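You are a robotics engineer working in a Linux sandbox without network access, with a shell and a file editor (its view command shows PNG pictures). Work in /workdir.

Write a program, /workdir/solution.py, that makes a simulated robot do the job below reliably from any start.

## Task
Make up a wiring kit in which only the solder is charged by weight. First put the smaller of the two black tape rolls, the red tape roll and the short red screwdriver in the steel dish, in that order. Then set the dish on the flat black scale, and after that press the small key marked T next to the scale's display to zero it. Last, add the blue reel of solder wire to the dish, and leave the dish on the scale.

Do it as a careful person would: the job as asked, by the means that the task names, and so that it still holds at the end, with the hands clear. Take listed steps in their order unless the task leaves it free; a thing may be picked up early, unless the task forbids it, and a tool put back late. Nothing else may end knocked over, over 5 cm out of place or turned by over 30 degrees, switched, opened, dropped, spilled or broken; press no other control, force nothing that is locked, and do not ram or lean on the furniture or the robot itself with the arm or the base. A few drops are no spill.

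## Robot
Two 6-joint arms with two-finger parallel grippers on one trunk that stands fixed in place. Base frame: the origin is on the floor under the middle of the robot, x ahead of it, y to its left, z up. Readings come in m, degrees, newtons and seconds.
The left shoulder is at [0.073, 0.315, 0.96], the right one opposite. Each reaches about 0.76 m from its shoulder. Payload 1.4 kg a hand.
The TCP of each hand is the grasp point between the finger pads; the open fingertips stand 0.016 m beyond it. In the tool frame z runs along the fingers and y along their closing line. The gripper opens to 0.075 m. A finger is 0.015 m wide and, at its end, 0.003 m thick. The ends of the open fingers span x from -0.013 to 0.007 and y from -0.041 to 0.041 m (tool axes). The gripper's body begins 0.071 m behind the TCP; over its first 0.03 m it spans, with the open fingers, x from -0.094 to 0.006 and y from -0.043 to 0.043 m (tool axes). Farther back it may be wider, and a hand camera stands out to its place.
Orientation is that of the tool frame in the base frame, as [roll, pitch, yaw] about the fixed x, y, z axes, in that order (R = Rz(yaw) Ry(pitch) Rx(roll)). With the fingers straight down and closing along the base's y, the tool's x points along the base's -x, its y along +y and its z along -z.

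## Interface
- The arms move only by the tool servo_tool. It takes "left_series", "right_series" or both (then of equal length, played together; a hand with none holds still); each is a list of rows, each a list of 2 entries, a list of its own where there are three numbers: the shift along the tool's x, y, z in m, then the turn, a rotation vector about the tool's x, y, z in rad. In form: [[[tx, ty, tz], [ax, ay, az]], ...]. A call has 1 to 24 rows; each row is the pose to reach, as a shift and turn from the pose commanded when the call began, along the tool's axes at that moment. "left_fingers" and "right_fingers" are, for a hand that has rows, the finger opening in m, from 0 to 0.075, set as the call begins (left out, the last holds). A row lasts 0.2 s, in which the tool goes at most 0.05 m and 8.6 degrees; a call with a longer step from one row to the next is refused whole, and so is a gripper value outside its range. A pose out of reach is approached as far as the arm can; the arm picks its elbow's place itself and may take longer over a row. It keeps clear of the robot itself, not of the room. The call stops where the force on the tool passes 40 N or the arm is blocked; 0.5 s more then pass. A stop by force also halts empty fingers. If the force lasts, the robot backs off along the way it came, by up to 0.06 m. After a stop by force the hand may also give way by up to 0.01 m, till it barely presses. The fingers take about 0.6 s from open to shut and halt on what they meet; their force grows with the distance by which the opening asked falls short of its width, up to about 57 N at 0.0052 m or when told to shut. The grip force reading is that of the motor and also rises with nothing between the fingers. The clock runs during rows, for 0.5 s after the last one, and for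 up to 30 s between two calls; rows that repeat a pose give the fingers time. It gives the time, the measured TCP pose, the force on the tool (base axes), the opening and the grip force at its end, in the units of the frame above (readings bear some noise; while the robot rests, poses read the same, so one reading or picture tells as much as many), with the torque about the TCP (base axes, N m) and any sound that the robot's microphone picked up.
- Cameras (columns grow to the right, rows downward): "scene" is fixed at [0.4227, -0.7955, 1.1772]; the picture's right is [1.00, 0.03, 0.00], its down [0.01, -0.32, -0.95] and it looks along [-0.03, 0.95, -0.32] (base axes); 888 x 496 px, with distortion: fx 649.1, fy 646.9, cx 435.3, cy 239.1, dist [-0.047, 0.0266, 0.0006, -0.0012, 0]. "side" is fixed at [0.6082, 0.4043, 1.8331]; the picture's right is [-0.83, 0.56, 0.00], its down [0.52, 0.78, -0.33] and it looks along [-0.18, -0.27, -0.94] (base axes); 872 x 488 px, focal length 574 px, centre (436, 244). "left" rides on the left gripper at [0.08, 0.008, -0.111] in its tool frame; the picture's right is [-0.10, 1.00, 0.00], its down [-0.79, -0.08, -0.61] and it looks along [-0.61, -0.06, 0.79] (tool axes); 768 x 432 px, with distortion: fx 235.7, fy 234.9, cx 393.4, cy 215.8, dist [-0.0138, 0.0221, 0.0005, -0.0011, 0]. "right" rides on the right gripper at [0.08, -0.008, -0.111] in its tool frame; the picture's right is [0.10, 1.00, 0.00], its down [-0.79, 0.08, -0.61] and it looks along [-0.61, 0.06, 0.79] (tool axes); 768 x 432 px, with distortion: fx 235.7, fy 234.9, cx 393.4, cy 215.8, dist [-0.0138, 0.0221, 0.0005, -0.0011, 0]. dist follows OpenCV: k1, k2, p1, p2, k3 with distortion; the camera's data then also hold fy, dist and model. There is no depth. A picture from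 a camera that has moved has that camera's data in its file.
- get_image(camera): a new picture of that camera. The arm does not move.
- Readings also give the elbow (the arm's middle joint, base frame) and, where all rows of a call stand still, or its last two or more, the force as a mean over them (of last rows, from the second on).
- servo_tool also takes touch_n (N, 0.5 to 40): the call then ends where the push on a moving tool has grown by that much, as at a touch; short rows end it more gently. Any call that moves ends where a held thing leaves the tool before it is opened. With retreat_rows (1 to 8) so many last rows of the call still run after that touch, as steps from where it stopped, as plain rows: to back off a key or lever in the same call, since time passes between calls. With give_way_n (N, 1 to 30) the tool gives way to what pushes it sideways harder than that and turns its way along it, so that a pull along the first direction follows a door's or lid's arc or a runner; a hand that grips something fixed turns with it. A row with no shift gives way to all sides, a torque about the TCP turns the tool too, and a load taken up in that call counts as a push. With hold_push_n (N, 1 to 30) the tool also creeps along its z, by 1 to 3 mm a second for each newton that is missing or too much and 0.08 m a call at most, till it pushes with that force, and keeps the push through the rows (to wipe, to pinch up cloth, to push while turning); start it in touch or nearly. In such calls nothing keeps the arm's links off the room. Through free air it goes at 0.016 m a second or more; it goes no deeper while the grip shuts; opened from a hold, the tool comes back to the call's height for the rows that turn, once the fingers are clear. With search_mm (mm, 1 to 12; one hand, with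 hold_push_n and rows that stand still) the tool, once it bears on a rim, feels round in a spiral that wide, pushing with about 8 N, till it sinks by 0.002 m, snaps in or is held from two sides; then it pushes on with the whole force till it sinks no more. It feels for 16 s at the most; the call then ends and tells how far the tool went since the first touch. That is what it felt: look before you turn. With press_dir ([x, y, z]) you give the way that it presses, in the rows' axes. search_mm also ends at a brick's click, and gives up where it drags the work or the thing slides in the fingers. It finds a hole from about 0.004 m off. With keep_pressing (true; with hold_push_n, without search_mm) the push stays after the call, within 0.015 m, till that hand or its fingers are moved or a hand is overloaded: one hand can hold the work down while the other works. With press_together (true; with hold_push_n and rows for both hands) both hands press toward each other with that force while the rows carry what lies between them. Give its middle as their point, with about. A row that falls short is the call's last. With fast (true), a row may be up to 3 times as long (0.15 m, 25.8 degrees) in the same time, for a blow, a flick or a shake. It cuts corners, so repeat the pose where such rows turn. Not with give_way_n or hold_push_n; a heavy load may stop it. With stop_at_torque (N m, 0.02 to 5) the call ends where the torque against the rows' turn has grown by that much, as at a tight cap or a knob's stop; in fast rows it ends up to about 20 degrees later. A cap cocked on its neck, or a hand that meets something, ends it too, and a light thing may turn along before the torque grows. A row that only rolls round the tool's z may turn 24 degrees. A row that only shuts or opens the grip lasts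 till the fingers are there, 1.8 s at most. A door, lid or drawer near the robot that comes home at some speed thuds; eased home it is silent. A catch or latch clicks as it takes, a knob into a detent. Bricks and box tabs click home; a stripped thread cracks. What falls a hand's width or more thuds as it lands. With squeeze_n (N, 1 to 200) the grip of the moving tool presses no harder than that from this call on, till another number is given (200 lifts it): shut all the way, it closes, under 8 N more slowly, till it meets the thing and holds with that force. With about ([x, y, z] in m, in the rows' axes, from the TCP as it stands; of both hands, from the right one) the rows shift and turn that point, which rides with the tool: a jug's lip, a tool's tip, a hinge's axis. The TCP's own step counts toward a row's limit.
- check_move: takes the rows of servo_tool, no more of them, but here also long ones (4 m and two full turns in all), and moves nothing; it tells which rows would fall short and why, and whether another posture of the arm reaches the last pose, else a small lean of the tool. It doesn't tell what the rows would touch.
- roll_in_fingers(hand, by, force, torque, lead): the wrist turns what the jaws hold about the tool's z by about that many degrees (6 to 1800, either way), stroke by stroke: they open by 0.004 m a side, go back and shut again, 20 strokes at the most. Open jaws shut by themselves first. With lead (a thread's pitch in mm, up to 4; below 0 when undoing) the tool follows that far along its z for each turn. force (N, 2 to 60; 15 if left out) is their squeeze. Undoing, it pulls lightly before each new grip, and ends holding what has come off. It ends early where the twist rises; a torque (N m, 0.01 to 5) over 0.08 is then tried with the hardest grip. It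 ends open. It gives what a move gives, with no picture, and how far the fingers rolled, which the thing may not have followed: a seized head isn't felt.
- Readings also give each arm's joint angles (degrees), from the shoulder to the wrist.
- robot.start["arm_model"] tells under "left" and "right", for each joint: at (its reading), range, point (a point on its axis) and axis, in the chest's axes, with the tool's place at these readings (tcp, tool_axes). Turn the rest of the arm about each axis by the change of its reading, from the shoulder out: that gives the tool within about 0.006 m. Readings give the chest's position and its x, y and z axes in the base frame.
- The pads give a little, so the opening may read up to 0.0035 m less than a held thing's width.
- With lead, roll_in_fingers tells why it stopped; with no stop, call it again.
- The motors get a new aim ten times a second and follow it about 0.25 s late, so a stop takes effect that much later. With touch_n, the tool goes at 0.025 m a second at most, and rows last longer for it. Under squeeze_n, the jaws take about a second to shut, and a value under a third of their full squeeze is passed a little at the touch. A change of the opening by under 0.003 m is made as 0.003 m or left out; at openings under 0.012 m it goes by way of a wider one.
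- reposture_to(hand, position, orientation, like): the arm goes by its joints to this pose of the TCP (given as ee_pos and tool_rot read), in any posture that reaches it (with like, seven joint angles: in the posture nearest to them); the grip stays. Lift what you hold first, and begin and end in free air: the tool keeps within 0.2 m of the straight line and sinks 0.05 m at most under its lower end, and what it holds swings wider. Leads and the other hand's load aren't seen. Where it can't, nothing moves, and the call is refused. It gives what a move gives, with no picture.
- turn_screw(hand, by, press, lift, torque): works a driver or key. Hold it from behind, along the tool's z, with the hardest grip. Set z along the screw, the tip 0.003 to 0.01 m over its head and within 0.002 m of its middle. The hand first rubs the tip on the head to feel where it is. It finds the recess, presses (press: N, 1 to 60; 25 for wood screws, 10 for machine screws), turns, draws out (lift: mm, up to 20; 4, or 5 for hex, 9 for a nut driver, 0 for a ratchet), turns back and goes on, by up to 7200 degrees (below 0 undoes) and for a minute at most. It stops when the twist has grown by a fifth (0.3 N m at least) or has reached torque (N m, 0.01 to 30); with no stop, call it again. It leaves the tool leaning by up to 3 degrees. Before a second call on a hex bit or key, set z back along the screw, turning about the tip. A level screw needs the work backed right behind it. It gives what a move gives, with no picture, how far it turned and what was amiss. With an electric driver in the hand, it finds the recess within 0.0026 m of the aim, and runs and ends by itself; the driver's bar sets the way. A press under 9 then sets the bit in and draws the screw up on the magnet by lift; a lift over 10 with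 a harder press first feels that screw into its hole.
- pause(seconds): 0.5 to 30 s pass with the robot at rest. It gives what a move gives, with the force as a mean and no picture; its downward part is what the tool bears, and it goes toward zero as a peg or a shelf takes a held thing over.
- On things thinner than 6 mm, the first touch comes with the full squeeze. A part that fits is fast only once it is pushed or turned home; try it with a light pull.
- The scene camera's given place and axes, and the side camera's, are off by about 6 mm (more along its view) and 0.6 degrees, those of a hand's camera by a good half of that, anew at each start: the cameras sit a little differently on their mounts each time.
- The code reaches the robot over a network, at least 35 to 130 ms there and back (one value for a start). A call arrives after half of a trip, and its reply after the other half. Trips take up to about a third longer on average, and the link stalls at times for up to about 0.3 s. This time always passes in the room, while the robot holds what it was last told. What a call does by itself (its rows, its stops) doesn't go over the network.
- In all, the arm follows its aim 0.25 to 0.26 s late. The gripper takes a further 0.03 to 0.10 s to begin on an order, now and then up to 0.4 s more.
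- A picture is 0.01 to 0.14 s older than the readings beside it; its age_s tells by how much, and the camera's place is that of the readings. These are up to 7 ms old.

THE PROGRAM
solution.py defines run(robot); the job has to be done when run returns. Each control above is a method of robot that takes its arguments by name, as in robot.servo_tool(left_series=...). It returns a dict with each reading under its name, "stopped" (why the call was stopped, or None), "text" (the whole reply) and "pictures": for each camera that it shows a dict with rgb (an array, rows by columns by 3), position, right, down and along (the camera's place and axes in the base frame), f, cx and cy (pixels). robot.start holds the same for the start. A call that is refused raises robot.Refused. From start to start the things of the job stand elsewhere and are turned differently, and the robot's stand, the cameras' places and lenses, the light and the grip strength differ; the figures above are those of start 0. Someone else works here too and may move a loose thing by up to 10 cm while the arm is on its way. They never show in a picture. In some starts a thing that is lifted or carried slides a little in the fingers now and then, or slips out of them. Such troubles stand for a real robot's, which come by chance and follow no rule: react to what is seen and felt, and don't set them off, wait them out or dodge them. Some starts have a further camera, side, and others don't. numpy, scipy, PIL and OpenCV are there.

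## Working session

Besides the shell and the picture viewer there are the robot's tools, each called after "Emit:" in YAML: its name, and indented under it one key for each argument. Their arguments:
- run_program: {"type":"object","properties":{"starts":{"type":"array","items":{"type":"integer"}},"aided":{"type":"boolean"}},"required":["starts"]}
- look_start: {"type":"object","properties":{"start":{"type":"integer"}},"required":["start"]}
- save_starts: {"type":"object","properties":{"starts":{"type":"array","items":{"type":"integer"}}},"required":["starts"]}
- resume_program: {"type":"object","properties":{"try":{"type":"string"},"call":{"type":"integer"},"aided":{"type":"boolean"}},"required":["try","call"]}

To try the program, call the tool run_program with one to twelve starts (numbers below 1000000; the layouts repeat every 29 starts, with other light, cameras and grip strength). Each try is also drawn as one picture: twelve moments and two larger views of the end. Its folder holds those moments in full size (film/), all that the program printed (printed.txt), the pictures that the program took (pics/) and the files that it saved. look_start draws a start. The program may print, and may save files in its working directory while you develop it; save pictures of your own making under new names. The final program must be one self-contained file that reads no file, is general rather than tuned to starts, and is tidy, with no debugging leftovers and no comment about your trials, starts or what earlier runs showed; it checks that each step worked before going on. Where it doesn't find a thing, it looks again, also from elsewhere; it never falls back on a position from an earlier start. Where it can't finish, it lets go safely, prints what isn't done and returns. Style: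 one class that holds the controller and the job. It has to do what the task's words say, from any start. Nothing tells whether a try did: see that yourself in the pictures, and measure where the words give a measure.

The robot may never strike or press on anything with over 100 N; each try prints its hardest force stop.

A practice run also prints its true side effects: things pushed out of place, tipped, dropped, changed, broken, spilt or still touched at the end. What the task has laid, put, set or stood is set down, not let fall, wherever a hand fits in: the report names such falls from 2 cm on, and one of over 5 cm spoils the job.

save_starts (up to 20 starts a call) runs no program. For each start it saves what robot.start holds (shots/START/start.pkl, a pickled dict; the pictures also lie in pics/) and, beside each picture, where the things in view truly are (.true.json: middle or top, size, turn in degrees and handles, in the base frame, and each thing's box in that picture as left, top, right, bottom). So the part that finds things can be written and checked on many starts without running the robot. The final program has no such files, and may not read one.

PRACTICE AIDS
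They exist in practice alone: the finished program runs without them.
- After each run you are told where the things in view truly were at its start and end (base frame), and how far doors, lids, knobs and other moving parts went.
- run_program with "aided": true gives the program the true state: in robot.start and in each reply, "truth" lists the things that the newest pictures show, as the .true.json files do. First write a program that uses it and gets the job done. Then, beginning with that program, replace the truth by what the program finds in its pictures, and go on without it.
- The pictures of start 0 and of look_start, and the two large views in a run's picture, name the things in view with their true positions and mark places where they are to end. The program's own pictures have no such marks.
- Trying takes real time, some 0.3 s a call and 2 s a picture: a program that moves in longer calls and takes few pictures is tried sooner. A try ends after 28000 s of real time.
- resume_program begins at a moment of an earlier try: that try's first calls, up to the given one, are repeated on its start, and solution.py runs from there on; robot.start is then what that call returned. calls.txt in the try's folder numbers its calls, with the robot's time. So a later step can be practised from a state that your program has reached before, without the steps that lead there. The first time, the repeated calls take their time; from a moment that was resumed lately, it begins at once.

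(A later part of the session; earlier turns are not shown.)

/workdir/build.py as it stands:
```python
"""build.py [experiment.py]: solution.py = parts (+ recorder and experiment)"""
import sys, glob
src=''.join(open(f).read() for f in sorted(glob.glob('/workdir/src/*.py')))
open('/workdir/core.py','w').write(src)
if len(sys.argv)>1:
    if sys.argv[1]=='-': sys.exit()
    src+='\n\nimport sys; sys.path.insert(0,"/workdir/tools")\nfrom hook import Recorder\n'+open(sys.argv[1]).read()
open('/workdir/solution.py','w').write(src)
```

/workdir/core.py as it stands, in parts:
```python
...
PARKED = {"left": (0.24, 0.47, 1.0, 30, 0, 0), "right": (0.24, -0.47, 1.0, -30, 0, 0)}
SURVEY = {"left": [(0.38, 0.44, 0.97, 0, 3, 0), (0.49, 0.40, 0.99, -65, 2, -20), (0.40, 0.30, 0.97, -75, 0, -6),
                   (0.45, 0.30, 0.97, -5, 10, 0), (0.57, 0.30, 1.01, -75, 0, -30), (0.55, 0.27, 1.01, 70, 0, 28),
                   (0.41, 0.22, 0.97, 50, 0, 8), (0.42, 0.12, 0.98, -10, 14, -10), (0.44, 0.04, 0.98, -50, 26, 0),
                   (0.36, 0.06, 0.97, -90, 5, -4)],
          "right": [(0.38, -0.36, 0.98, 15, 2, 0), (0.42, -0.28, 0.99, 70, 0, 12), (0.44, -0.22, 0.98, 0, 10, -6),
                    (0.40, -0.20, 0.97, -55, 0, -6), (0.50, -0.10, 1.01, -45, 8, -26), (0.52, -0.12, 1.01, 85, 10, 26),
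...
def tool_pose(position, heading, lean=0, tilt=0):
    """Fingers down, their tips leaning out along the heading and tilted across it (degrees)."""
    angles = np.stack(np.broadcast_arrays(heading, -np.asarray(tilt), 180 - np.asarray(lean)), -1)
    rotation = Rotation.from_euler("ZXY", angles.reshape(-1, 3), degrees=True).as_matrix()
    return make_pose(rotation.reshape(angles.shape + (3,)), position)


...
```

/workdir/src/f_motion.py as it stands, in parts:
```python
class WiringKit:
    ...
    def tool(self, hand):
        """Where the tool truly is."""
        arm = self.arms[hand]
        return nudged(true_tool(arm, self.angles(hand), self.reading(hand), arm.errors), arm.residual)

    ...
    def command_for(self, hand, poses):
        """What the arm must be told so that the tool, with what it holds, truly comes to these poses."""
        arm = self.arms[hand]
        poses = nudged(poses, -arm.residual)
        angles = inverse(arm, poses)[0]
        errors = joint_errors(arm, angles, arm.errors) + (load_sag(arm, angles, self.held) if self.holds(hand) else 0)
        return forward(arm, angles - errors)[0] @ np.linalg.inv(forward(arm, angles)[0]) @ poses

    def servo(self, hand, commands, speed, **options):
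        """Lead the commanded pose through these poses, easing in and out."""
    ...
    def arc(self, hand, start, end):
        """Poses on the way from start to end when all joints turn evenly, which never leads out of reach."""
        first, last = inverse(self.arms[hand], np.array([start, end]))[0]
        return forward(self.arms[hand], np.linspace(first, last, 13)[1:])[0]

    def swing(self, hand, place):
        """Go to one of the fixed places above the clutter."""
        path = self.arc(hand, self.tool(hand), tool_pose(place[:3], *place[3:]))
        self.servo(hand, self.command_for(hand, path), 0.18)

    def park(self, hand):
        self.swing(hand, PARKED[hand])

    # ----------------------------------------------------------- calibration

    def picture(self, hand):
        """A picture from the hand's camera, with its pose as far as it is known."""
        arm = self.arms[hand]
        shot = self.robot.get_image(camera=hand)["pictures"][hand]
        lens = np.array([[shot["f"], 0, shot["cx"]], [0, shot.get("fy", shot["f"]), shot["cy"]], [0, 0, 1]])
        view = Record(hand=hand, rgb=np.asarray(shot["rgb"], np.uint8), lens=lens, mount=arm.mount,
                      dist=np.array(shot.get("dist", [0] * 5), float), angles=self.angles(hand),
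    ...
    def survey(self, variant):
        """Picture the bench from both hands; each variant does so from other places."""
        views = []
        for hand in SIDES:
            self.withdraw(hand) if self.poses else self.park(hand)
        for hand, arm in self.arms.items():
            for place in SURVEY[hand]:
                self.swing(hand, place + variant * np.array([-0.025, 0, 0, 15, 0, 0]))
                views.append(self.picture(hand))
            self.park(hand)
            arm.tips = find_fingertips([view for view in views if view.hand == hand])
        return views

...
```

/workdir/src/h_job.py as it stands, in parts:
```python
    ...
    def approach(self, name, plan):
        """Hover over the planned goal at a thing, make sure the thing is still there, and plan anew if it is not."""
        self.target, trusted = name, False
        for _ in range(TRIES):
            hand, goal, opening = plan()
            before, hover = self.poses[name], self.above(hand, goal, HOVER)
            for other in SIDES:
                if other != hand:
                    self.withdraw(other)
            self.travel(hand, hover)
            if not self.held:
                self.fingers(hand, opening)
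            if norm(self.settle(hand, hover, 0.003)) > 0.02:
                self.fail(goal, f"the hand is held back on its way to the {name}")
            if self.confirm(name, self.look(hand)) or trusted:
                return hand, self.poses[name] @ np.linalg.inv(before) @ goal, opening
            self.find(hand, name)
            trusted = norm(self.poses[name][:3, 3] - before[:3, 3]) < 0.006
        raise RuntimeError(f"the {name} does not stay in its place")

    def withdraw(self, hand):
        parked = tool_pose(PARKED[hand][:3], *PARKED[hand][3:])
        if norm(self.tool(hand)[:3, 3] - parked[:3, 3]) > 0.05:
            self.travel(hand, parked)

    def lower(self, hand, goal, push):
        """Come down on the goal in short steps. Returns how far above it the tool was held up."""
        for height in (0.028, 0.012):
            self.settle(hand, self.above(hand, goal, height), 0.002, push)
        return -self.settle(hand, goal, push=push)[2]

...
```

```bash
cd /workdir && python3 - <<'EOF'
import re
p='src/f_motion.py'; s=open(p).read()
old=s[s.index('    def swing(self, hand, place):'):s.index('    # ----------------------------------------------------------- calibration')]
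new='''    def swing(self, hand, goal):
        """Go straight to a pose above all clutter."""
        self.servo(hand, self.command_for(hand, self.arc(hand, self.tool(hand), goal)), 0.18)

    def park(self, hand):
        """Bring a hand out of the way, round the things on the bench once these are known."""
        parked = tool_pose(PARKED[hand][:3], *PARKED[hand][3:])
        if norm(self.tool(hand)[:3, 3] - parked[:3, 3]) > 0.07:
            move = self.travel if self.poses else self.swing
            move(hand, parked)

'''
s=s.replace(old,new)
s=s.replace('''            self.withdraw(hand) if self.poses else self.park(hand)
''','''            self.park(hand)
''')
s=s.replace('''            for place in SURVEY[hand]:
                self.swing(hand, place + variant * np.array([-0.025, 0, 0, 15, 0, 0]))
''','''            for place in SURVEY[hand] + variant * np.array([-0.025, 0, 0, 15, 0, 0]):
                self.swing(hand, tool_pose(place[:3], *place[3:]))
''')
open(p,'w').write(s)
p='src/h_job.py'; s=open(p).read()
old=s[s.index('    def withdraw(self, hand):'):s.index('    def lower(self')]
s=s.replace(old,'').replace('self.withdraw','self.park')
open(p,'w').write(s)
EOF
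grep -rn "withdraw\|\.swing\|\.park" exp/e2.py tools/*.py | head; cat exp/e2.py; cat tools/dry.py; cat tools/dry.sh
```

```text
tools/dry.py:22:    for h in SIDES: s.park(h); s.arms[h].view=V[0]
from tracer import traced
def run(robot):
    traced(globals(),robot,Recorder,lambda k:k.work())
import sys; sys.path[:0]=['/workdir/tools']
from dev import *; import tracer
run=sys.argv[1]
R,k0,V=calibrated(run)
D=Dry(R.start); D.log=[]; D.truth={}; t0=time.time(); D.note=lambda *a: print(f'{time.time()-t0:.0f}s',*a) if 'settle' not in a[0] and 'fingers' not in a[0] else 0
K=WiringKit; core.STIFFNESS=1e9
def look(s,h):
    a=s.arms[h]; a.view=V[0]; return Record(pose=s.tool(h)@a.mount,support=0,angles=s.angles(h))
K.look=look; K.confirm=lambda *a:True; K.grips=lambda *a:True
def fingers(s,h,o): D.r[h+'_finger_gap']=o or D.r[h+'_finger_gap']-.001; D.r[h+'_gripper_force']=0; s.reply=D.r
K.fingers=fingers
op=K.pick
def pick(s,n,p): op(s,n,p); fingers(s,s.held.hand,2*THINGS[n].radius*(n!='dish'))

def find(s,h,n):
    W=[]
    for i in range(2): s.travel(h,s.viewpoint(h,s.poses[n][:3,3],THINGS[n].radius,W)); W.append(s.look(h))
K.find=find
K.survey=lambda s,v:V; K.inspect_dish=lambda s,h:s.find(h,'dish'); core.shows_zero=lambda *a:True
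def cal(s,v):
    s.landmarks=k0.landmarks
    for h in SIDES: s.park(h); s.arms[h].view=V[0]
K.calibrate=cal
F=os.path.abspath(run+'/found2.pkl'); memo=pickle.load(open(F,'rb')) if os.path.exists(F) else {}; osr=core.search
def srch(t,*a):
    n=[k for k in THINGS if THINGS[k] is t][0]
    if n not in memo: memo[n]=osr(t,*a); pickle.dump(memo,open(F,'wb'))
    return memo[n]
core.search=srch
os.chdir('/tmp'); tracer.install(K,D,vars(core))
k=K(D); k.work()
pickle.dump(D.path,open('/tmp/path.pkl','wb'))
python3 /tmp/dry.py runs/$1 2>&1 | grep  'plan\|REACH\|PRINT\|Err\|look' | sed 's/ \+/ /g; s/res=.*//; s/0\.\([0-9]\{3\}\)[0-9]/.\1/g'| cut -c1-150 | awk '/look/{printf " %s",$7; next}{printf "\n%s",$0}'
```

```bash
cd /workdir && python3 build.py - && cp tools/dry.py /tmp/dry.py && time bash tools/dry.sh 018_start73; python3 build.py exp/e2.py; cat tools/tracer.py
```

```text
30s plan_grasp black tape -> left (.479,.315,.785 h-60 lean8 tilt-0) .066  q3=85
30s plan_release <(36, 4, 4)> -> left (.393,.321,.786 h-10 lean8 tilt-0) .056  q3=110 q3=132 q3=109
31s plan_grasp red tape -> left (.487,.298,.772 h40 lean0 tilt0) .075  q3=71
31s plan_release <(36, 4, 4)> -> left (.355,.361,.792 h-80 lean0 tilt-0) .067  q3=121 q3=132 q3=109
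33s plan_grasp screwdriver -> left (.634,.307,.773 h5 lean27 tilt5) .047  q3=49
33s plan_release <(6, 4, 4)> -> left (.352,.363,.807 h-41 lean27 tilt5) .037  q3=124 q3=132 q3=109
34s plan_pinch -> left (.293,.322,.787 h89 lean33 tilt15) .030  q3=156
35s plan_release <(6, 36, 4, 4)> scale -> left (.382,-.104,.802 h39 lean33 tilt15) .019  q3=74 q3=60 q3=67
36s plan_press -> right (.538,-.122,.786 h60 lean8 tilt8) 0  q3=53 q3=59
37s plan_grasp reel -> right (.401,.002,.769 h40 lean8 tilt0) .072  q3=69
38s plan_release <(36, 4, 4)> -> right (.390,-.158,.802 h9 lean8 tilt0) .062  q3=101 q3=90 q3=97
39s PRINT The wiring kit is made up.# development only: logs the steps of the job
import numpy as np, pickle, time, sys, traceback
def install(K,R,G):
    """wrap methods of class K with logging to recorder R; G: globals of the solution"""
    looks=[]; depth=[0]
    def fp(p):
        z=p[:3,2]; h=G['bearing'](p[:3,1])-90
        return f'({p[0,3]:.4f},{p[1,3]:.4f},{p[2,3]:.4f} h{G["wrapped"](h):.0f} lean{np.degrees(np.arcsin(np.clip(z@G["direction"](h),-1,1))):.0f} tilt{-np.degrees(np.arcsin(np.clip(z@G["direction"](h+90),-1,1))):.0f})'
    def f(a):
        if isinstance(a,np.ndarray):
            if a.shape==(4,4): return fp(a) if a[2,2]<0 else f'[{a[0,3]:.4f},{a[1,3]:.4f},{a[2,3]:.4f} y{G["bearing"](a[:3,0]):.0f} t{np.degrees(a[0,2]):.0f},{np.degrees(a[1,2]):.0f}]'
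            return str((a*1000).round(1)) if a.size<=6 else f'<{a.shape}>'
        if isinstance(a,(tuple,)): return ' '.join(f(x) for x in a)
        if isinstance(a,list): return f'<{len(a)}>'
        if isinstance(a,(float,np.floating)): return f'{a:.4f}'
        if isinstance(a,(str,bool,int,np.bool_)): return str(a)
        return ''
    def wrap(name,extra=None,before=False):
        if not hasattr(K,name): return
        g=getattr(K,name)
        def w(s,*a,**k):
            if before: R.note(' '*depth[0]+'>'+name,f(a))
            depth[0]+=1; n=len(R.log)
            try: r=g(s,*a,**k)
            except RuntimeError as e:
                R.note(' '*depth[0]+name,'RAISED',e); raise
            finally: depth[0]-=1
            if not before or extra: R.note(' '*depth[0]+name,f(a),'->',f(r),extra(s,a,r,len(R.log)-n) if extra else '')
            return r
        setattr(K,name,w)
    def lag(s,a,r,n):
        h=a[0]; return f'n={n} lag={f(G["difference"](s.arms[h].command,s.reading(h))[:3])} F={s.reply[h+"_contact_force"]}'
    def look(s,a,r,n):
        d={k:v for k,v in vars(r).items() if k not in('rgb','channels','clear')}
        d.update(call=len(R.log)-1,gap=s.gap(a[0]),load=s.load(a[0]),held=s.held,poses=dict(s.poses),truth=dict(R.truth),errors=s.arms[a[0]].errors,tool=s.tool(a[0]),bench=s.bench,index=sum(1 for x in R.log if x[0]=='get_image'))
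        if s.held: d['held']=G['Record'](**vars(s.held))
        looks.append(d); return f'#{len(looks)-1} s{r.support} q3={np.degrees(r.angles[2]):.0f} res={(s.arms[a[0]].residual*[1e3,1e3,1e3,57,57,57]).round(1)}'
    def stock(s,a,r,n):
        for n,p in s.poses.items(): R.note('  ',n,f(p))
        pickle.dump(dict(poses=s.poses,clutter=s.clutter,bench=s.bench,landmarks=s.landmarks,errors={h:s.arms[h].errors for h in s.arms},outward=s.outward),open('stock.pkl','wb'))
        return f'bench {s.bench:.4f}'
    for n in 'put_in_dish move_dish zero_scale pick set_down approach recover put_back inspect_dish'.split(): wrap(n,before=True)
    for n in 'plan_grasp plan_pinch plan_release plan_press lower confirm'.split(): wrap(n)
    wrap('travel',lambda s,a,r,n:f'n={n} off={f(G["difference"](s.tool(a[0]),a[1])[:3])}')
    wrap('settle',lag); wrap('look',look); wrap('take_stock',stock); wrap('fingers',lambda s,a,r,n:f'gap {s.gap(a[0])} {s.reply[a[0]+"_gripper_force"]}')
    wrap('find',lambda s,a,r,n:f(s.poses[a[1]]),True); wrap('measure_grip',lambda s,a,r,n:f(s.tool(s.held.hand)@s.held.pose) if s.held else 'lost')
    names={id(t.cues):n for n,t in G['THINGS'].items()}
    inside=[0]
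    def wrapf(name):
        g=G[name]
        def w(*a):
            inside[0]+=1; r=g(*a); inside[0]-=1
            if not inside[0]:
                cues=a[0].cues if name=='search' else a[0]
                R.note(' '*depth[0]+name,names.get(id(cues),'?'),f(r[0]),f'{r[1]:.2f}',(f'shift {f(r[0][:3,3]-a[1][:3,3])}' if name=='refine' else f'views {len(a[1])}'))
            return r
        G[name]=w
    wrapf('search'); wrapf('refine'); G['print']=lambda *a:(print(*a),R.note('PRINT',*a))
    return looks
def traced(G,robot,Recorder,body):
    R=Recorder(robot); K=G['WiringKit']; looks=install(K,R,G)
    try: body(K(R))
    except Exception: R.note(traceback.format_exc()); print(traceback.format_exc()[-300:])
    finally: R.save(); pickle.dump(looks,open('looks.pkl','wb'))
real	0m41.248s
user	0m48.874s
sys	0m0.619s
```

Emit:
run_program:
  starts: [47,60,71,73,84,74]
  aided: true

```text
start 47: the program ran to its end; ended at 439 s after 237 calls; force stops 0; side effects: none; picture: runs/019_start47/film.png
truly, at the start (base frame, m): insulating tape middle [0.543, 0.208, 0.786], turned -90.0 degrees; steel parts dish middle [0.424, 0.227, 0.783], turned -92.0 degrees; insulating tape middle [0.552, 0.195, 0.768], turned -90.0 degrees; short screwdriver middle [0.732, 0.203, 0.77], turned -99.0 degrees; kitchen scale middle [0.458, -0.309, 0.769], turned -167.0 degrees; kitchen scale tare button middle [0.385, -0.237, 0.779], slid to -0.0 (shut 0.0, open 0.002); solder reel middle [0.516, -0.104, 0.783], turned 126.0 degrees; handle rest middle [0.439, 0.03, 0.808], turned -152.0 degrees; soldering iron middle [0.559, 0.095, 0.837], turned 28.0 degrees; guitar string middle [0.501, 0.409, 0.767]; slip-joint pliers middle [0.555, 0.072, 0.768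], turned -155.0 degrees; long-nose pliers handle middle [0.599, 0.248, 0.766], turned to -0.0 degrees (shut 0.0, open 28.0); tape scrap middle [0.597, 0.182, 0.766], turned -90.0 degrees; long-nose pliers middle [0.617, 0.264, 0.766], turned -173.0 degrees; slip-joint pliers handle middle [0.545, 0.046, 0.768], turned to 0.0 degrees (shut 0.0, open 28.0); guitar string middle [0.502, 0.477, 0.777]
truly, at the end (base frame, m): insulating tape middle [0.494, -0.323, 0.801], turned -32.0 degrees; steel parts dish middle [0.462, -0.311, 0.799], turned -90.0 degrees; insulating tape middle [0.466, -0.281, 0.8], turned -122.0 degrees; short screwdriver middle [0.457, -0.338, 0.803], turned -93.0 degrees; kitchen scale middle [0.458, -0.309, 0.769], turned -167.0 degrees; kitchen scale tare button middle [0.386, -0.237, 0.779], slid to -0.0 (shut 0.0, open 0.002); solder reel middle [0.425, -0.298, 0.825], turned -101.0 degrees; guitar string middle [0.502, 0.477, 0.777]; guitar string middle [0.501, 0.409, 0.767]; guitar string middle [0.488, 0.653, 0.815]; guitar string middle [0.49, 0.657, 0.813]; guitar string middle [0.483, 0.666, 0.814]; guitar string middle [0.543, 0.491, 0.776]; guitar neck middle [0.579, 0.46, 0.781], turned -33.0 degrees
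truly, parts that move: kitchen scale tare button slides from 0 (shut) to 2 (open) mm: -0 at the start, -0 to 2 on the way, -0 at the end; long-nose pliers handle turns from 0 (shut) to 28 (open) degrees: -0 at the start, -0 to -0 on the way, -0 at the end; slip-joint pliers handle turns from 0 (shut) to 28 (open) degrees: 0 at the start, 0 to 0 on the way, 0 at the end; sixth tuner key turns from 0 (shut) to 360 (open) degrees: -0 at the start, -0 to -0 on the way, -0 at the end; fifth tuner key turns from 0 (shut) to 360 (open) degrees: -0 at the start, -0 to -0 on the way, -0 at the end; fourth tuner key turns from 0 (shut) to 360 (open) degrees: -0 at the start, -0 to -0 on the way, -0 at the end; third tuner key turns from 0 (shut) to 360 (open) degrees: -0 at the start, -0 to -0 on the way, -0 at the end; second tuner key turns from 0 (shut) to 360 (open) degrees: -0 at the start, -0 to -0 on the way, -0 at the end
The wiring kit is made up.

start 60: the program ran to its end; ended at 782 s after 391 calls; force stops 0; side effects: none; picture: runs/019_start60/film.png
truly, at the start (base frame, m): insulating tape middle [0.493, 0.258, 0.786], turned -90.0 degrees; steel parts dish middle [0.374, 0.277, 0.783], turned -92.0 degrees; insulating tape middle [0.502, 0.245, 0.768], turned -90.0 degrees; short screwdriver middle [0.682, 0.253, 0.77], turned -99.0 degrees; kitchen scale middle [0.451, -0.204, 0.769], turned 170.0 degrees; kitchen scale tare button middle [0.411, -0.11, 0.779], slid to -0.0 (shut 0.0, open 0.002); solder reel middle [0.469, -0.03, 0.783], turned -169.0 degrees; handle rest middle [0.389, 0.08, 0.808], turned -152.0 degrees; soldering iron middle [0.509, 0.145, 0.837], turned 28.0 degrees; string offcut middle [0.414, 0.538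, 0.763]; guitar string middle [0.452, 0.527, 0.777]; guitar string middle [0.451, 0.459, 0.767]; slip-joint pliers handle middle [0.495, 0.096, 0.768], turned to 0.0 degrees (shut 0.0, open 28.0); guitar string middle [0.438, 0.703, 0.815]; slip-joint pliers middle [0.505, 0.122, 0.768], turned -155.0 degrees; guitar string middle [0.441, 0.707, 0.813]
truly, at the end (base frame, m): insulating tape middle [0.459, -0.248, 0.801], turned 151.0 degrees; steel parts dish middle [0.447, -0.211, 0.799], turned -136.0 degrees; insulating tape middle [0.462, -0.19, 0.8], turned -146.0 degrees; short screwdriver middle [0.461, -0.217, 0.819], turned -175.0 degrees; kitchen scale middle [0.451, -0.204, 0.769], turned 170.0 degrees; kitchen scale tare button middle [0.411, -0.11, 0.779], slid to -0.0 (shut 0.0, open 0.002); solder reel middle [0.409, -0.224, 0.815], turned -166.0 degrees; guitar string middle [0.452, 0.527, 0.777]; guitar string middle [0.451, 0.459, 0.767]; guitar string middle [0.493, 0.541, 0.776]; guitar string middle [0.438, 0.703, 0.815]; guitar neck middle [0.529, 0.51, 0.781], turned -33.0 degrees; guitar string middle [0.441, 0.707, 0.813]; guitar string middle [0.433, 0.716, 0.814]; long-nose pliers middle [0.568, 0.314, 0.766], turned -174.0 degrees; long-nose pliers handle middle [0.548, 0.298, 0.766], turned to -0.0 degrees (shut 0.0, open 28.0)
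truly, parts that move: kitchen scale tare button slides from 0 (shut) to 2 (open) mm: -0 at the start, -0 to 2 on the way, -0 at the end; slip-joint pliers handle turns from 0 (shut) to 28 (open) degrees: 0 at the start, 0 to 0 on the way, 0 at the end; sixth tuner key turns from 0 (shut) to 360 (open) degrees: -0 at the start, -0 to -0 on the way, -0 at the end; long-nose pliers handle turns from 0 (shut) to 28 (open) degrees: -0 at the start, -0 to -0 on the way, -0 at the end; fifth tuner key turns from 0 (shut) to 360 (open) degrees: -0 at the start, -0 to -0 on the way, -0 at the end; fourth tuner key turns from 0 (shut) to 360 (open) degrees: -0 at the start, -0 to -0 on the way, -0 at the end; third tuner key turns from 0 (shut) to 360 (open) degrees: -0 at the start, -0 to -0 on the way, -0 at the end; second tuner key turns from 0 (shut) to 360 (open) degrees: -0 at the start, -0 to -0 on the way, -0 at the end
Mishap: the red tape is not to be seen
Mishap: nowhere to be seen: red tape
Not done: find the red tape; put the red tape in the dish

start 71: the program ran to its end; ended at 698 s after 361 calls; force stops 0; side effects: none; picture: runs/019_start71/film.png
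truly, at the start (base frame, m): insulating tape middle [0.543, 0.258, 0.786], turned -90.0 degrees; steel parts dish middle [0.424, 0.277, 0.783], turned -92.0 degrees; insulating tape middle [0.552, 0.245, 0.768], turned -90.0 degrees; short screwdriver middle [0.732, 0.253, 0.77], turned -99.0 degrees; kitchen scale middle [0.464, -0.227, 0.769], turned 24.0 degrees; kitchen scale tare button middle [0.55, -0.283, 0.779], slid to -0.0 (shut 0.0, open 0.002); solder reel middle [0.433, -0.024, 0.783], turned 7.0 degrees; handle rest middle [0.439, 0.08, 0.808], turned -152.0 degrees; guitar string middle [0.502, 0.527, 0.777]; guitar string middle [0.501, 0.459, 0.767]; guitar string middle [0.488, 0.703, 0.815]; guitar string middle [0.491, 0.707, 0.813]; guitar string middle [0.483, 0.716, 0.814]; soldering iron middle [0.559, 0.145, 0.837], turned 28.0 degrees; guitar string middle [0.543, 0.541, 0.776]; guitar neck middle [0.579, 0.51, 0.781], turned -33.0 degrees
truly, at the end (base frame, m): insulating tape middle [0.418, -0.246, 0.801], turned 11.0 degrees; steel parts dish middle [0.439, -0.215, 0.799], turned -140.0 degrees; insulating tape middle [0.471, -0.213, 0.8], turned -105.0 degrees; short screwdriver middle [0.462, -0.23, 0.836], turned -93.0 degrees; kitchen scale middle [0.464, -0.227, 0.769], turned 24.0 degrees; kitchen scale tare button middle [0.55, -0.283, 0.779], slid to -0.0 (shut 0.0, open 0.002); solder reel middle [0.433, -0.024, 0.783], turned 7.0 degrees; guitar string middle [0.502, 0.527, 0.777]; guitar string middle [0.501, 0.459, 0.767]; guitar string middle [0.543, 0.541, 0.776]; guitar string middle [0.488, 0.703, 0.815]; guitar string middle [0.491, 0.707, 0.813]; guitar string middle [0.483, 0.716, 0.814]; guitar neck middle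 [0.579, 0.51, 0.781], turned -33.0 degrees
truly, parts that move: kitchen scale tare button slides from 0 (shut) to 2 (open) mm: -0 at the start, -0 to -0 on the way, -0 at the end; sixth tuner key turns from 0 (shut) to 360 (open) degrees: -0 at the start, -0 to -0 on the way, -0 at the end; long-nose pliers handle turns from 0 (shut) to 28 (open) degrees: -0 at the start, -0 to -0 on the way, -0 at the end; fifth tuner key turns from 0 (shut) to 360 (open) degrees: -0 at the start, -0 to -0 on the way, -0 at the end; slip-joint pliers handle turns from 0 (shut) to 28 (open) degrees: 0 at the start, 0 to 0 on the way, 0 at the end; third tuner key turns from 0 (shut) to 360 (open) degrees: -0 at the start, -0 to -0 on the way, -0 at the end; second tuner key turns from 0 (shut) to 360 (open) degrees: -0 at the start, -0 to -0 on the way, -0 at the end
Mishap: the red tape is not to be seen
Mishap: nowhere to be seen: red tape
Not done: find the red tape; put the red tape in the dish; zero the scale; add the solder reel to the dish

start 73: the program ran to its end; ended at 462 s after 251 calls; force stops 0; side effects: none; picture: runs/019_start73/film.png
truly, at the start (base frame, m): insulating tape middle [0.493, 0.308, 0.786], turned -90.0 degrees; steel parts dish middle [0.374, 0.327, 0.783], turned -92.0 degrees; insulating tape middle [0.502, 0.295, 0.768], turned -90.0 degrees; short screwdriver middle [0.682, 0.303, 0.77], turned -99.0 degrees; kitchen scale middle [0.451, -0.158, 0.769], turned 76.0 degrees; kitchen scale tare button middle [0.548, -0.126, 0.779], slid to -0.0 (shut 0.0, open 0.002); solder reel middle [0.415, 0.007, 0.783], turned 62.0 degrees; handle rest middle [0.389, 0.13, 0.808], turned -152.0 degrees; string offcut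 middle [0.414, 0.588, 0.763]; guitar string middle [0.451, 0.509, 0.767]; guitar string middle [0.452, 0.577, 0.777]; soldering iron middle [0.509, 0.195, 0.837], turned 28.0 degrees; guitar string middle [0.493, 0.591, 0.776]; guitar neck middle [0.529, 0.56, 0.781], turned -33.0 degrees; guitar string middle [0.438, 0.753, 0.815]; guitar string middle [0.441, 0.757, 0.813]
truly, at the end (base frame, m): insulating tape middle [0.451, -0.182, 0.801], turned -91.0 degrees; steel parts dish middle [0.439, -0.152, 0.799], turned -142.0 degrees; insulating tape middle [0.457, -0.132, 0.8], turned 95.0 degrees; short screwdriver middle [0.456, -0.16, 0.819], turned -173.0 degrees; kitchen scale middle [0.451, -0.158, 0.769], turned 76.0 degrees; kitchen scale tare button middle [0.548, -0.126, 0.779], slid to -0.0 (shut 0.0, open 0.002); solder reel middle [0.409, -0.151, 0.815], turned 18.0 degrees; guitar string middle [0.451, 0.509, 0.767]; string offcut middle [0.414, 0.588, 0.763]; guitar string middle [0.452, 0.577, 0.777]; guitar string middle [0.493, 0.591, 0.776]; guitar neck middle [0.529, 0.56, 0.781], turned -33.0 degrees; guitar string middle [0.438, 0.753, 0.815]; guitar string middle [0.441, 0.757, 0.813]; guitar string middle [0.433, 0.766, 0.814]; long-nose pliers middle [0.568, 0.364, 0.766], turned -173.0 degrees
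truly, parts that move: kitchen scale tare button slides from 0 (shut) to 2 (open) mm: -0 at the start, -0 to 2 on the way, -0 at the end; long-nose pliers handle turns from 0 (shut) to 28 (open) degrees: -0 at the start, -0 to -0 on the way, -0 at the end; sixth tuner key turns from 0 (shut) to 360 (open) degrees: -0 at the start, -0 to -0 on the way, -0 at the end; fifth tuner key turns from 0 (shut) to 360 (open) degrees: -0 at the start, -0 to -0 on the way, -0 at the end; fourth tuner key turns from 0 (shut) to 360 (open) degrees: -0 at the start, -0 to -0 on the way, -0 at the end; slip-joint pliers handle turns from 0 (shut) to 28 (open) degrees: 0 at the start, 0 to 0 on the way, 0 at the end
The wiring kit is made up.

start 84: the program ran to its end; ended at 424 s after 226 calls; force stops 0; side effects: none; picture: runs/019_start84/film.png
truly, at the start (base frame, m): insulating tape middle [0.543, 0.258, 0.786], turned -90.0 degrees; steel parts dish middle [0.424, 0.277, 0.783], turned -92.0 degrees; insulating tape middle [0.552, 0.245, 0.768], turned -90.0 degrees; short screwdriver middle [0.732, 0.253, 0.77], turned -99.0 degrees; kitchen scale middle [0.522, -0.195, 0.769], turned -10.0 degrees; kitchen scale tare button middle [0.561, -0.289, 0.779], slid to -0.0 (shut 0.0, open 0.002); solder reel middle [0.513, -0.018, 0.783], turned -56.0 degrees; handle rest middle [0.439, 0.08, 0.808], turned -152.0 degrees; soldering iron middle [0.559, 0.145, 0.837], turned 28.0 degrees; slip-joint pliers middle [0.555, 0.122, 0.768], turned -155.0 degrees; slip-joint pliers handle middle [0.545, 0.096, 0.768], turned to 0.0 degrees (shut 0.0, open 28.0); tape scrap middle [0.597, 0.232, 0.766], turned -90.0 degrees; guitar string middle [0.501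, 0.459, 0.767]; long-nose pliers handle middle [0.599, 0.298, 0.766], turned to -0.0 degrees (shut 0.0, open 28.0); long-nose pliers middle [0.618, 0.314, 0.766], turned -173.0 degrees; iron stand middle [0.644, 0.205, 0.807], turned -165.0 degrees
truly, at the end (base frame, m): insulating tape middle [0.544, -0.193, 0.801], turned -36.0 degrees; steel parts dish middle [0.513, -0.183, 0.799], turned -90.0 degrees; insulating tape middle [0.509, -0.152, 0.8], turned -38.0 degrees; short screwdriver middle [0.53, -0.17, 0.819], turned -127.0 degrees; kitchen scale middle [0.522, -0.195, 0.769], turned -10.0 degrees; kitchen scale tare button middle [0.561, -0.289, 0.779], slid to -0.0 (shut 0.0, open 0.002); solder reel middle [0.488, -0.214, 0.815], turned -102.0 degrees; string offcut middle [0.464, 0.538, 0.763]; guitar string middle [0.502, 0.527, 0.777]; guitar string middle [0.501, 0.459, 0.767]; guitar neck middle [0.579, 0.51, 0.781], turned -33.0 degrees; long-nose pliers middle [0.618, 0.314, 0.766], turned -173.0 degrees
truly, parts that move: kitchen scale tare button slides from 0 (shut) to 2 (open) mm: -0 at the start, -0 to 2 on the way, -0 at the end; slip-joint pliers handle turns from 0 (shut) to 28 (open) degrees: 0 at the start, 0 to 0 on the way, 0 at the end; long-nose pliers handle turns from 0 (shut) to 28 (open) degrees: -0 at the start, -0 to -0 on the way, -0 at the end; sixth tuner key turns from 0 (shut) to 360 (open) degrees: -0 at the start, -0 to -0 on the way, -0 at the end; fifth tuner key turns from 0 (shut) to 360 (open) degrees: -0 at the start, -0 to -0 on the way, -0 at the end; bass knob turns from 0 (shut) to 290 (open) degrees: 0 at the start, 0 to 0 on the way, 0 at the end
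The wiring kit is made up.

start 74: the program ran to its end; ended at 675 s after 335 calls; force stops 0; side effects: none; picture: runs/019_start74/film.png
truly, at the start (base frame, m): insulating tape middle [0.543, 0.308, 0.786], turned -90.0 degrees; steel parts dish middle [0.424, 0.327, 0.783], turned -92.0 degrees; insulating tape middle [0.552, 0.295, 0.768], turned -90.0 degrees; short screwdriver middle [0.732, 0.303, 0.77], turned -99.0 degrees; kitchen scale middle [0.496, -0.192, 0.769], turned 109.0 degrees; kitchen scale tare button middle [0.559, -0.112, 0.779], slid to -0.0 (shut 0.0, open 0.002); solder reel middle [0.469, 0.032, 0.783], turned -19.0 degrees; handle rest middle [0.439, 0.13, 0.808], turned -152.0 degrees; string offcut middle [0.464, 0.588, 0.763]; guitar string middle [0.501, 0.509, 0.767]; guitar string middle [0.502, 0.577, 0.777]; soldering iron middle [0.559, 0.195, 0.837], turned 28.0 degrees; guitar string middle [0.543, 0.591, 0.776]; slip-joint pliers handle middle [0.545, 0.146, 0.768], turned to 0.0 degrees (shut 0.0, open 28.0); guitar string middle [0.488, 0.753, 0.815]; guitar string middle [0.491, 0.757, 0.813]
truly, at the end (base frame, m): insulating tape middle [0.492, -0.194, 0.818], turned -124.0 degrees; steel parts dish middle [0.47, -0.195, 0.799], turned 154.0 degrees; insulating tape middle [0.496, -0.206, 0.8], turned -125.0 degrees; short screwdriver middle [0.468, -0.157, 0.802], turned 78.0 degrees; kitchen scale middle [0.496, -0.192, 0.769], turned 109.0 degrees; kitchen scale tare button middle [0.559, -0.112, 0.779], slid to -0.0 (shut 0.0, open 0.002); solder reel middle [0.439, -0.193, 0.815], turned 8.0 degrees; string offcut middle [0.464, 0.588, 0.763]; guitar string middle [0.501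, 0.509, 0.767]; guitar string middle [0.502, 0.577, 0.777]; guitar string middle [0.543, 0.591, 0.776]; guitar neck middle [0.579, 0.56, 0.781], turned -33.0 degrees; soldering iron middle [0.563, 0.196, 0.836], turned 29.0 degrees; handle rest middle [0.439, 0.13, 0.808], turned -152.0 degrees; long-nose pliers middle [0.618, 0.364, 0.766], turned -173.0 degrees; long-nose pliers handle middle [0.599, 0.348, 0.766], turned to -0.0 degrees (shut 0.0, open 28.0)
truly, parts that move: kitchen scale tare button slides from 0 (shut) to 2 (open) mm: -0 at the start, -0 to 2 on the way, -0 at the end; slip-joint pliers handle turns from 0 (shut) to 28 (open) degrees: 0 at the start, 0 to 0 on the way, 0 at the end; long-nose pliers handle turns from 0 (shut) to 28 (open) degrees: -0 at the start, -0 to -0 on the way, -0 at the end; sixth tuner key turns from 0 (shut) to 360 (open) degrees: -0 at the start, -0 to -0 on the way, -0 at the end; fifth tuner key turns from 0 (shut) to 360 (open) degrees: -0 at the start, -0 to -0 on the way, -0 at the end; third tuner key turns from 0 (shut) to 360 (open) degrees: -0 at the start, -0 to -0 on the way, -0 at the end; fourth tuner key turns from 0 (shut) to 360 (open) degrees: -0 at the start, -0 to -0 on the way, -0 at the end; second tuner key turns from 0 (shut) to 360 (open) degrees: -0 at the start, -0 to -0 on the way, -0 at the end
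Mishap: the red tape is not to be seen
The wiring kit is made up.
```

```bash
cd /workdir && cat tools/lg.sh; for s in 60 71 74; do echo "=== $s"; grep -n "refine\|search\|PRINT\|>put_in\|>move\|>inspect\|>find\|>recover\|>zero" runs/019_start$s/log.txt 2>/dev/null | cut -c1-150 | head -0; done; ls runs/019_start60
```

```text
#!/bin/bash
# lg.sh run from to [grep -v pattern]
sed 's/^\[\([0-9]*\) [0-9]*s\]/\1/' /workdir/runs/$1/log.txt | awk -v a=${2:-0} -v b=${3:-9999} '$1>=a && $1<=b' | grep -v "${4:-XXXX}" | sed 's/ \+/ /g; s/0\.\([0-9]\{3\}\)[0-9]/.\1/g' | cut -c1-170
=== 60
=== 71
=== 74
calls.txt
film
film.png
log.pkl
log.txt
looks.pkl
pics
printed.txt
solution.py
stock.pkl
```

```bash
cd /workdir && bash tools/lg.sh 019_start60 0 9999 'settle\|fingers\|travel\|lower\|>approach\|>pick\|>set_down' | tail -n +12 | cut -c1-130 | head -120
```

```text
45 scale [.455,-.131,.771 y168 t0,0]
45 screwdriver [.651,.231,.765 y6 t0,0]
45 take_stock -> bench .752
45 >put_in_dish black tape
45 plan_grasp black tape -> left (.494,.243,.787 h50 lean0 tilt-0) .066 
49 look left -> #0 s9 q3=69 res=[-1.9 0.6 0.1 0.1 0.1 -0.1]
49 refine black tape [.494,.245,.786 y0 t0,0] 0.94 shift [-1.3 0.3 0. ]
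49 confirm black tape -> True 
57 plan_release <(36, 4, 4)> -> left (.409,.256,.787 h-20 lean0 tilt-0) .056 
61 look left -> #1 s3 q3=95 res=[-0.5 -0.3 0.1 -0.1 0.1 0.1]
61 refine dish [.375,.266,.796 y0 t0,-2] 0.80 shift [-0.9 -1.2 0. ]
61 confirm dish -> True 
68 >inspect_dish left
68 >find left dish
70 look left -> #2 s16 q3=94 res=[ 0.3 -1.5 -0.5 -0.1 0. -0.2]
70 search dish [.376,.267,.796 y0 t0,0] 0.75 views 1
72 look left -> #3 s8 q3=118 res=[ 0. -1.6 0.2 -0. -0. -0.2]
72 search dish [.377,.267,.796 y0 t0,0] 0.75 views 2
72 find left dish -> <2> [.377,.267,.796 y0 t0,-2]
72 refine black tape [.410,.254,.787 y-70 t0,-0] 0.91 shift [-2. -1.2 0. ]
72 >put_in_dish red tape
72 plan_grasp red tape -> left (.500,.237,.775 h-70 lean32 tilt-0) .075 
76 look left -> #4 s7 q3=93 res=[ 0.4 -0.2 -0.1 0. 0.1 0.1]
76 refine red tape [.503,.230,.767 y0 t0,0] 0.82 shift [ 0.3 -0.4 0. ]
76 confirm red tape -> True 
90 plan_release <(36, 4, 4)> -> left (.371,.305,.792 h-80 lean32 tilt-0) .067 
92 look left -> #5 s1 q3=120 res=[-0.6 -0.1 -0.7 0. 0.1 -0. ]
92 refine dish [.375,.268,.796 y0 t0,-2] 0.64 shift [-1.6 0.4 0. ]
92 confirm dish -> True 
102 >inspect_dish left
102 >find left dish
104 look left -> #6 s18 q3=95 res=[ 0.5 0.1 0. -0.1 0. 0.1]
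104 search dish [.377,.267,.796 y0 t0,0] 0.77 views 1
106 look left -> #7 s6 q3=119 res=[ 0.1 -1.3 -0. -0. -0. -0.2]
106 search dish [.377,.267,.796 y0 t0,0] 0.75 views 2
106 find left dish -> <2> [.377,.267,.796 y0 t0,-2]
106 refine black tape [.410,.254,.787 y-70 t0,-0] 0.91 shift [ 0.2 -0.2 0. ]
106 refine red tape [.373,.299,.785 y-10 t-0,0] 0.85 shift [1.1 0.1 0. ]
106 >put_in_dish screwdriver
106 plan_grasp screwdriver -> left (.649,.232,.775 h1 lean30 tilt5) .047 
113 look left -> #8 s7 q3=45 res=[-0.7 0.6 -2. 0.1 0.2 0.1]
113 refine screwdriver [.651,.231,.765 y6 t0,0] 0.53 shift [-0.3 0.5 0. ]
113 confirm screwdriver -> True 
125 plan_release <(6, 4, 4)> -> left (.372,.301,.809 h-47 lean31 tilt5) .036 
129 look left -> #9 s2 q3=125 res=[ 0.5 0.4 0.7 -0. -0.1 0. ]
129 refine dish [.376,.264,.796 y0 t0,-2] 0.67 shift [-0.2 -3.6 0. ]
129 confirm dish -> True 
136 >inspect_dish left
136 >find left dish
138 look left -> #10 s13 q3=95 res=[ 0.2 0.1 0.2 -0. 0. 0.1]
138 search dish [.377,.267,.796 y0 t0,0] 0.74 views 1
140 look left -> #11 s3 q3=118 res=[ 0.8 -1.7 0.8 -0.1 -0.2 -0.2]
140 search dish [.377,.267,.796 y0 t0,0] 0.71 views 2
140 find left dish -> <2> [.377,.267,.796 y0 t0,-2]
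140 refine black tape [.411,.254,.787 y-70 t0,-0] 0.75 shift [0.7 1. 0. ]
140 refine red tape [.375,.296,.785 y-10 t-0,0] 0.37 shift [ 1.6 -2.5 0. ]
140 search red tape [.375,.296,.785 y0 t0,0] 0.37 views 2
140 refine screwdriver [.370,.299,.798 y-39 t-0,-0] 0.68 shift [-0.6 -1.1 0. ]
140 >move_dish 
140 plan_pinch -> left (.310,.278,.787 h74 lean32 tilt16) .030 
143 look left -> #12 s0 q3=156 res=[0. 0. 0. 0. 0. 0.]
143 refine dish [.376,.267,.796 y0 t0,-2] 0.55 shift [-1.4 0.6 0. ]
143 confirm dish -> True 
150 plan_release <(6, 36, 4, 4)> scale -> left (.391,-.166,.803 h34 lean32 tilt16) .016 
155 look left -> #13 s13 q3=47 res=[-2.6 0.3 -2.1 0.1 0.2 0. ]
155 refine ? [.450,-.130,.771 y168 t0,0] 0.67 shift [-4.4 1.4 0. ]
155 confirm scale -> True 
168 >inspect_dish left
168 >find left dish
170 look left -> #14 s17 q3=49 res=[-1.9 -1.5 -0.1 -0.2 0.1 0. ]
170 search dish [.433,-.222,.814 y0 t0,0] 0.76 views 1
173 look left -> #15 s7 q3=54 res=[-0. -1. -0.5 -0.1 -0. 0. ]
173 search dish [.433,-.221,.814 y0 t0,0] 0.74 views 2
173 find left dish -> <2> [.433,-.221,.814 y-40 t-1,-1]
173 refine black tape [.451,-.252,.804 y-110 t-0,-0] 0.51 shift [-0.2 0.3 0. ]
173 refine red tape [.452,-.202,.803 y-50 t-0,-0] 0.37 shift [ 1.4 -4. 0. ]
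173 search red tape [.451,-.202,.802 y0 t0,0] 0.40 views 2
173 refine screwdriver [.450,-.197,.816 y-93 t-0,-0] 0.63 shift [ 1. -4.7 0. ]
173 >zero_scale 
173 plan_press -> right (.401,-.119,.790 h105 lean0 tilt-0) 0 
179 look right -> #16 s12 q3=93 res=[ 1.1 2.2 0.5 0.1 -0. 0. ]
179 refine scale [.455,-.130,.771 y168 t0,0] 0.47 shift [0.6 0.9 0. ]
179 confirm scale -> False 
179 >find right scale
181 look right -> #17 s13 q3=77 res=[ 0.4 2.5 -0. 0.2 0. 0.1]
181 search scale [.454,-.132,.771 y168 t0,0] 0.83 views 1
184 look right -> #18 s36 q3=57 res=[-1.5 0.9 -0. -0. 0.1 0.3]
184 search scale [.455,-.132,.771 y168 t0,0] 0.82 views 2
184 find right scale -> <2> [.455,-.132,.771 y168 t0,0]
184 plan_press -> right (.401,-.119,.790 h105 lean0 tilt-0) 0 
189 look right -> #19 s11 q3=92 res=[ 1.6 0.9 0.1 -0. -0.1 -0.1]
189 refine scale [.454,-.132,.771 y168 t0,0] 0.45 shift [-0.7 0.2 0. ]
189 confirm scale -> False 
199 look right -> #20 s20 q3=94 res=[ 1.1 1.5 -0.9 0.1 -0.2 -0.1]
199 refine scale [.455,-.131,.771 y169 t0,0] 0.82 shift [0.1 0.5 0. ]
199 >put_in_dish reel
199 plan_grasp reel -> right (.462,-.042,.770 h10 lean8 tilt-0) .072 
204 look right -> #21 s23 q3=58 res=[-1.1 1.3 0.4 -0.1 -0.1 0.1]
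204 refine reel [.465,-.042,.778 y177 t0,0] 0.75 shift [ 0.2 -0.4 0. ]
204 confirm reel -> True 
211 plan_release <(36, 4, 4)> -> right (.393,-.234,.805 h13 lean8 tilt-0) .062 
215 look right -> #22 s10 q3=105 res=[ 0.8 1.9 0.2 -0.1 -0. 0.2]
215 refine dish [.433,-.223,.814 y-41 t-1,-1] 0.69 shift [ 1.1 -1.5 0. ]
215 confirm dish -> True 
226 >inspect_dish right
226 >find right dish
228 look right -> #23 s10 q3=101 res=[ 0.2 0.3 0.3 0. -0.1 -0. ]
228 search dish [.432,-.221,.814 y0 t0,0] 0.71 views 1
231 look right -> #24 s4 q3=82 res=[ 1.1 1. 0.7 0.1 -0.2 0.2]
231 search dish [.433,-.224,.814 y0 t0,0] 0.68 views 2
231 find right dish -> <2> [.433,-.224,.814 y-41 t-1,-1]
231 refine black tape [.451,-.258,.804 y-111 t-0,-0] 0.55 shift [ 0.2 -2.9 0. ]
231 refine red tape [.450,-.205,.803 y-51 t-0,-0] 0.28 shift [-2. -0.2 0. ]
231 search red tape [.417,-.181,.803 y0 t0,0] 0.42 views 2
231 refine screwdriver [.451,-.200,.816 y-94 t-0,-0] 0.52 shift [0.4 0. 0. ]
231 refine reel [.400,-.234,.813 y180 t-0,-0] 0.64 shift [2.8 1.3 0. ]
231 >find right red tape
233 look right -> #25 s12 q3=104 res=[ 1. 3. 0.4 0.2 -0.1 0.2]
233 search red tape [.482,-.193,.768 y0 t0,0] 0.39 views 1
235 look right -> #26 s11 q3=79 res=[-0.5 2.2 1. 0.2 -0.1 0.1]
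```

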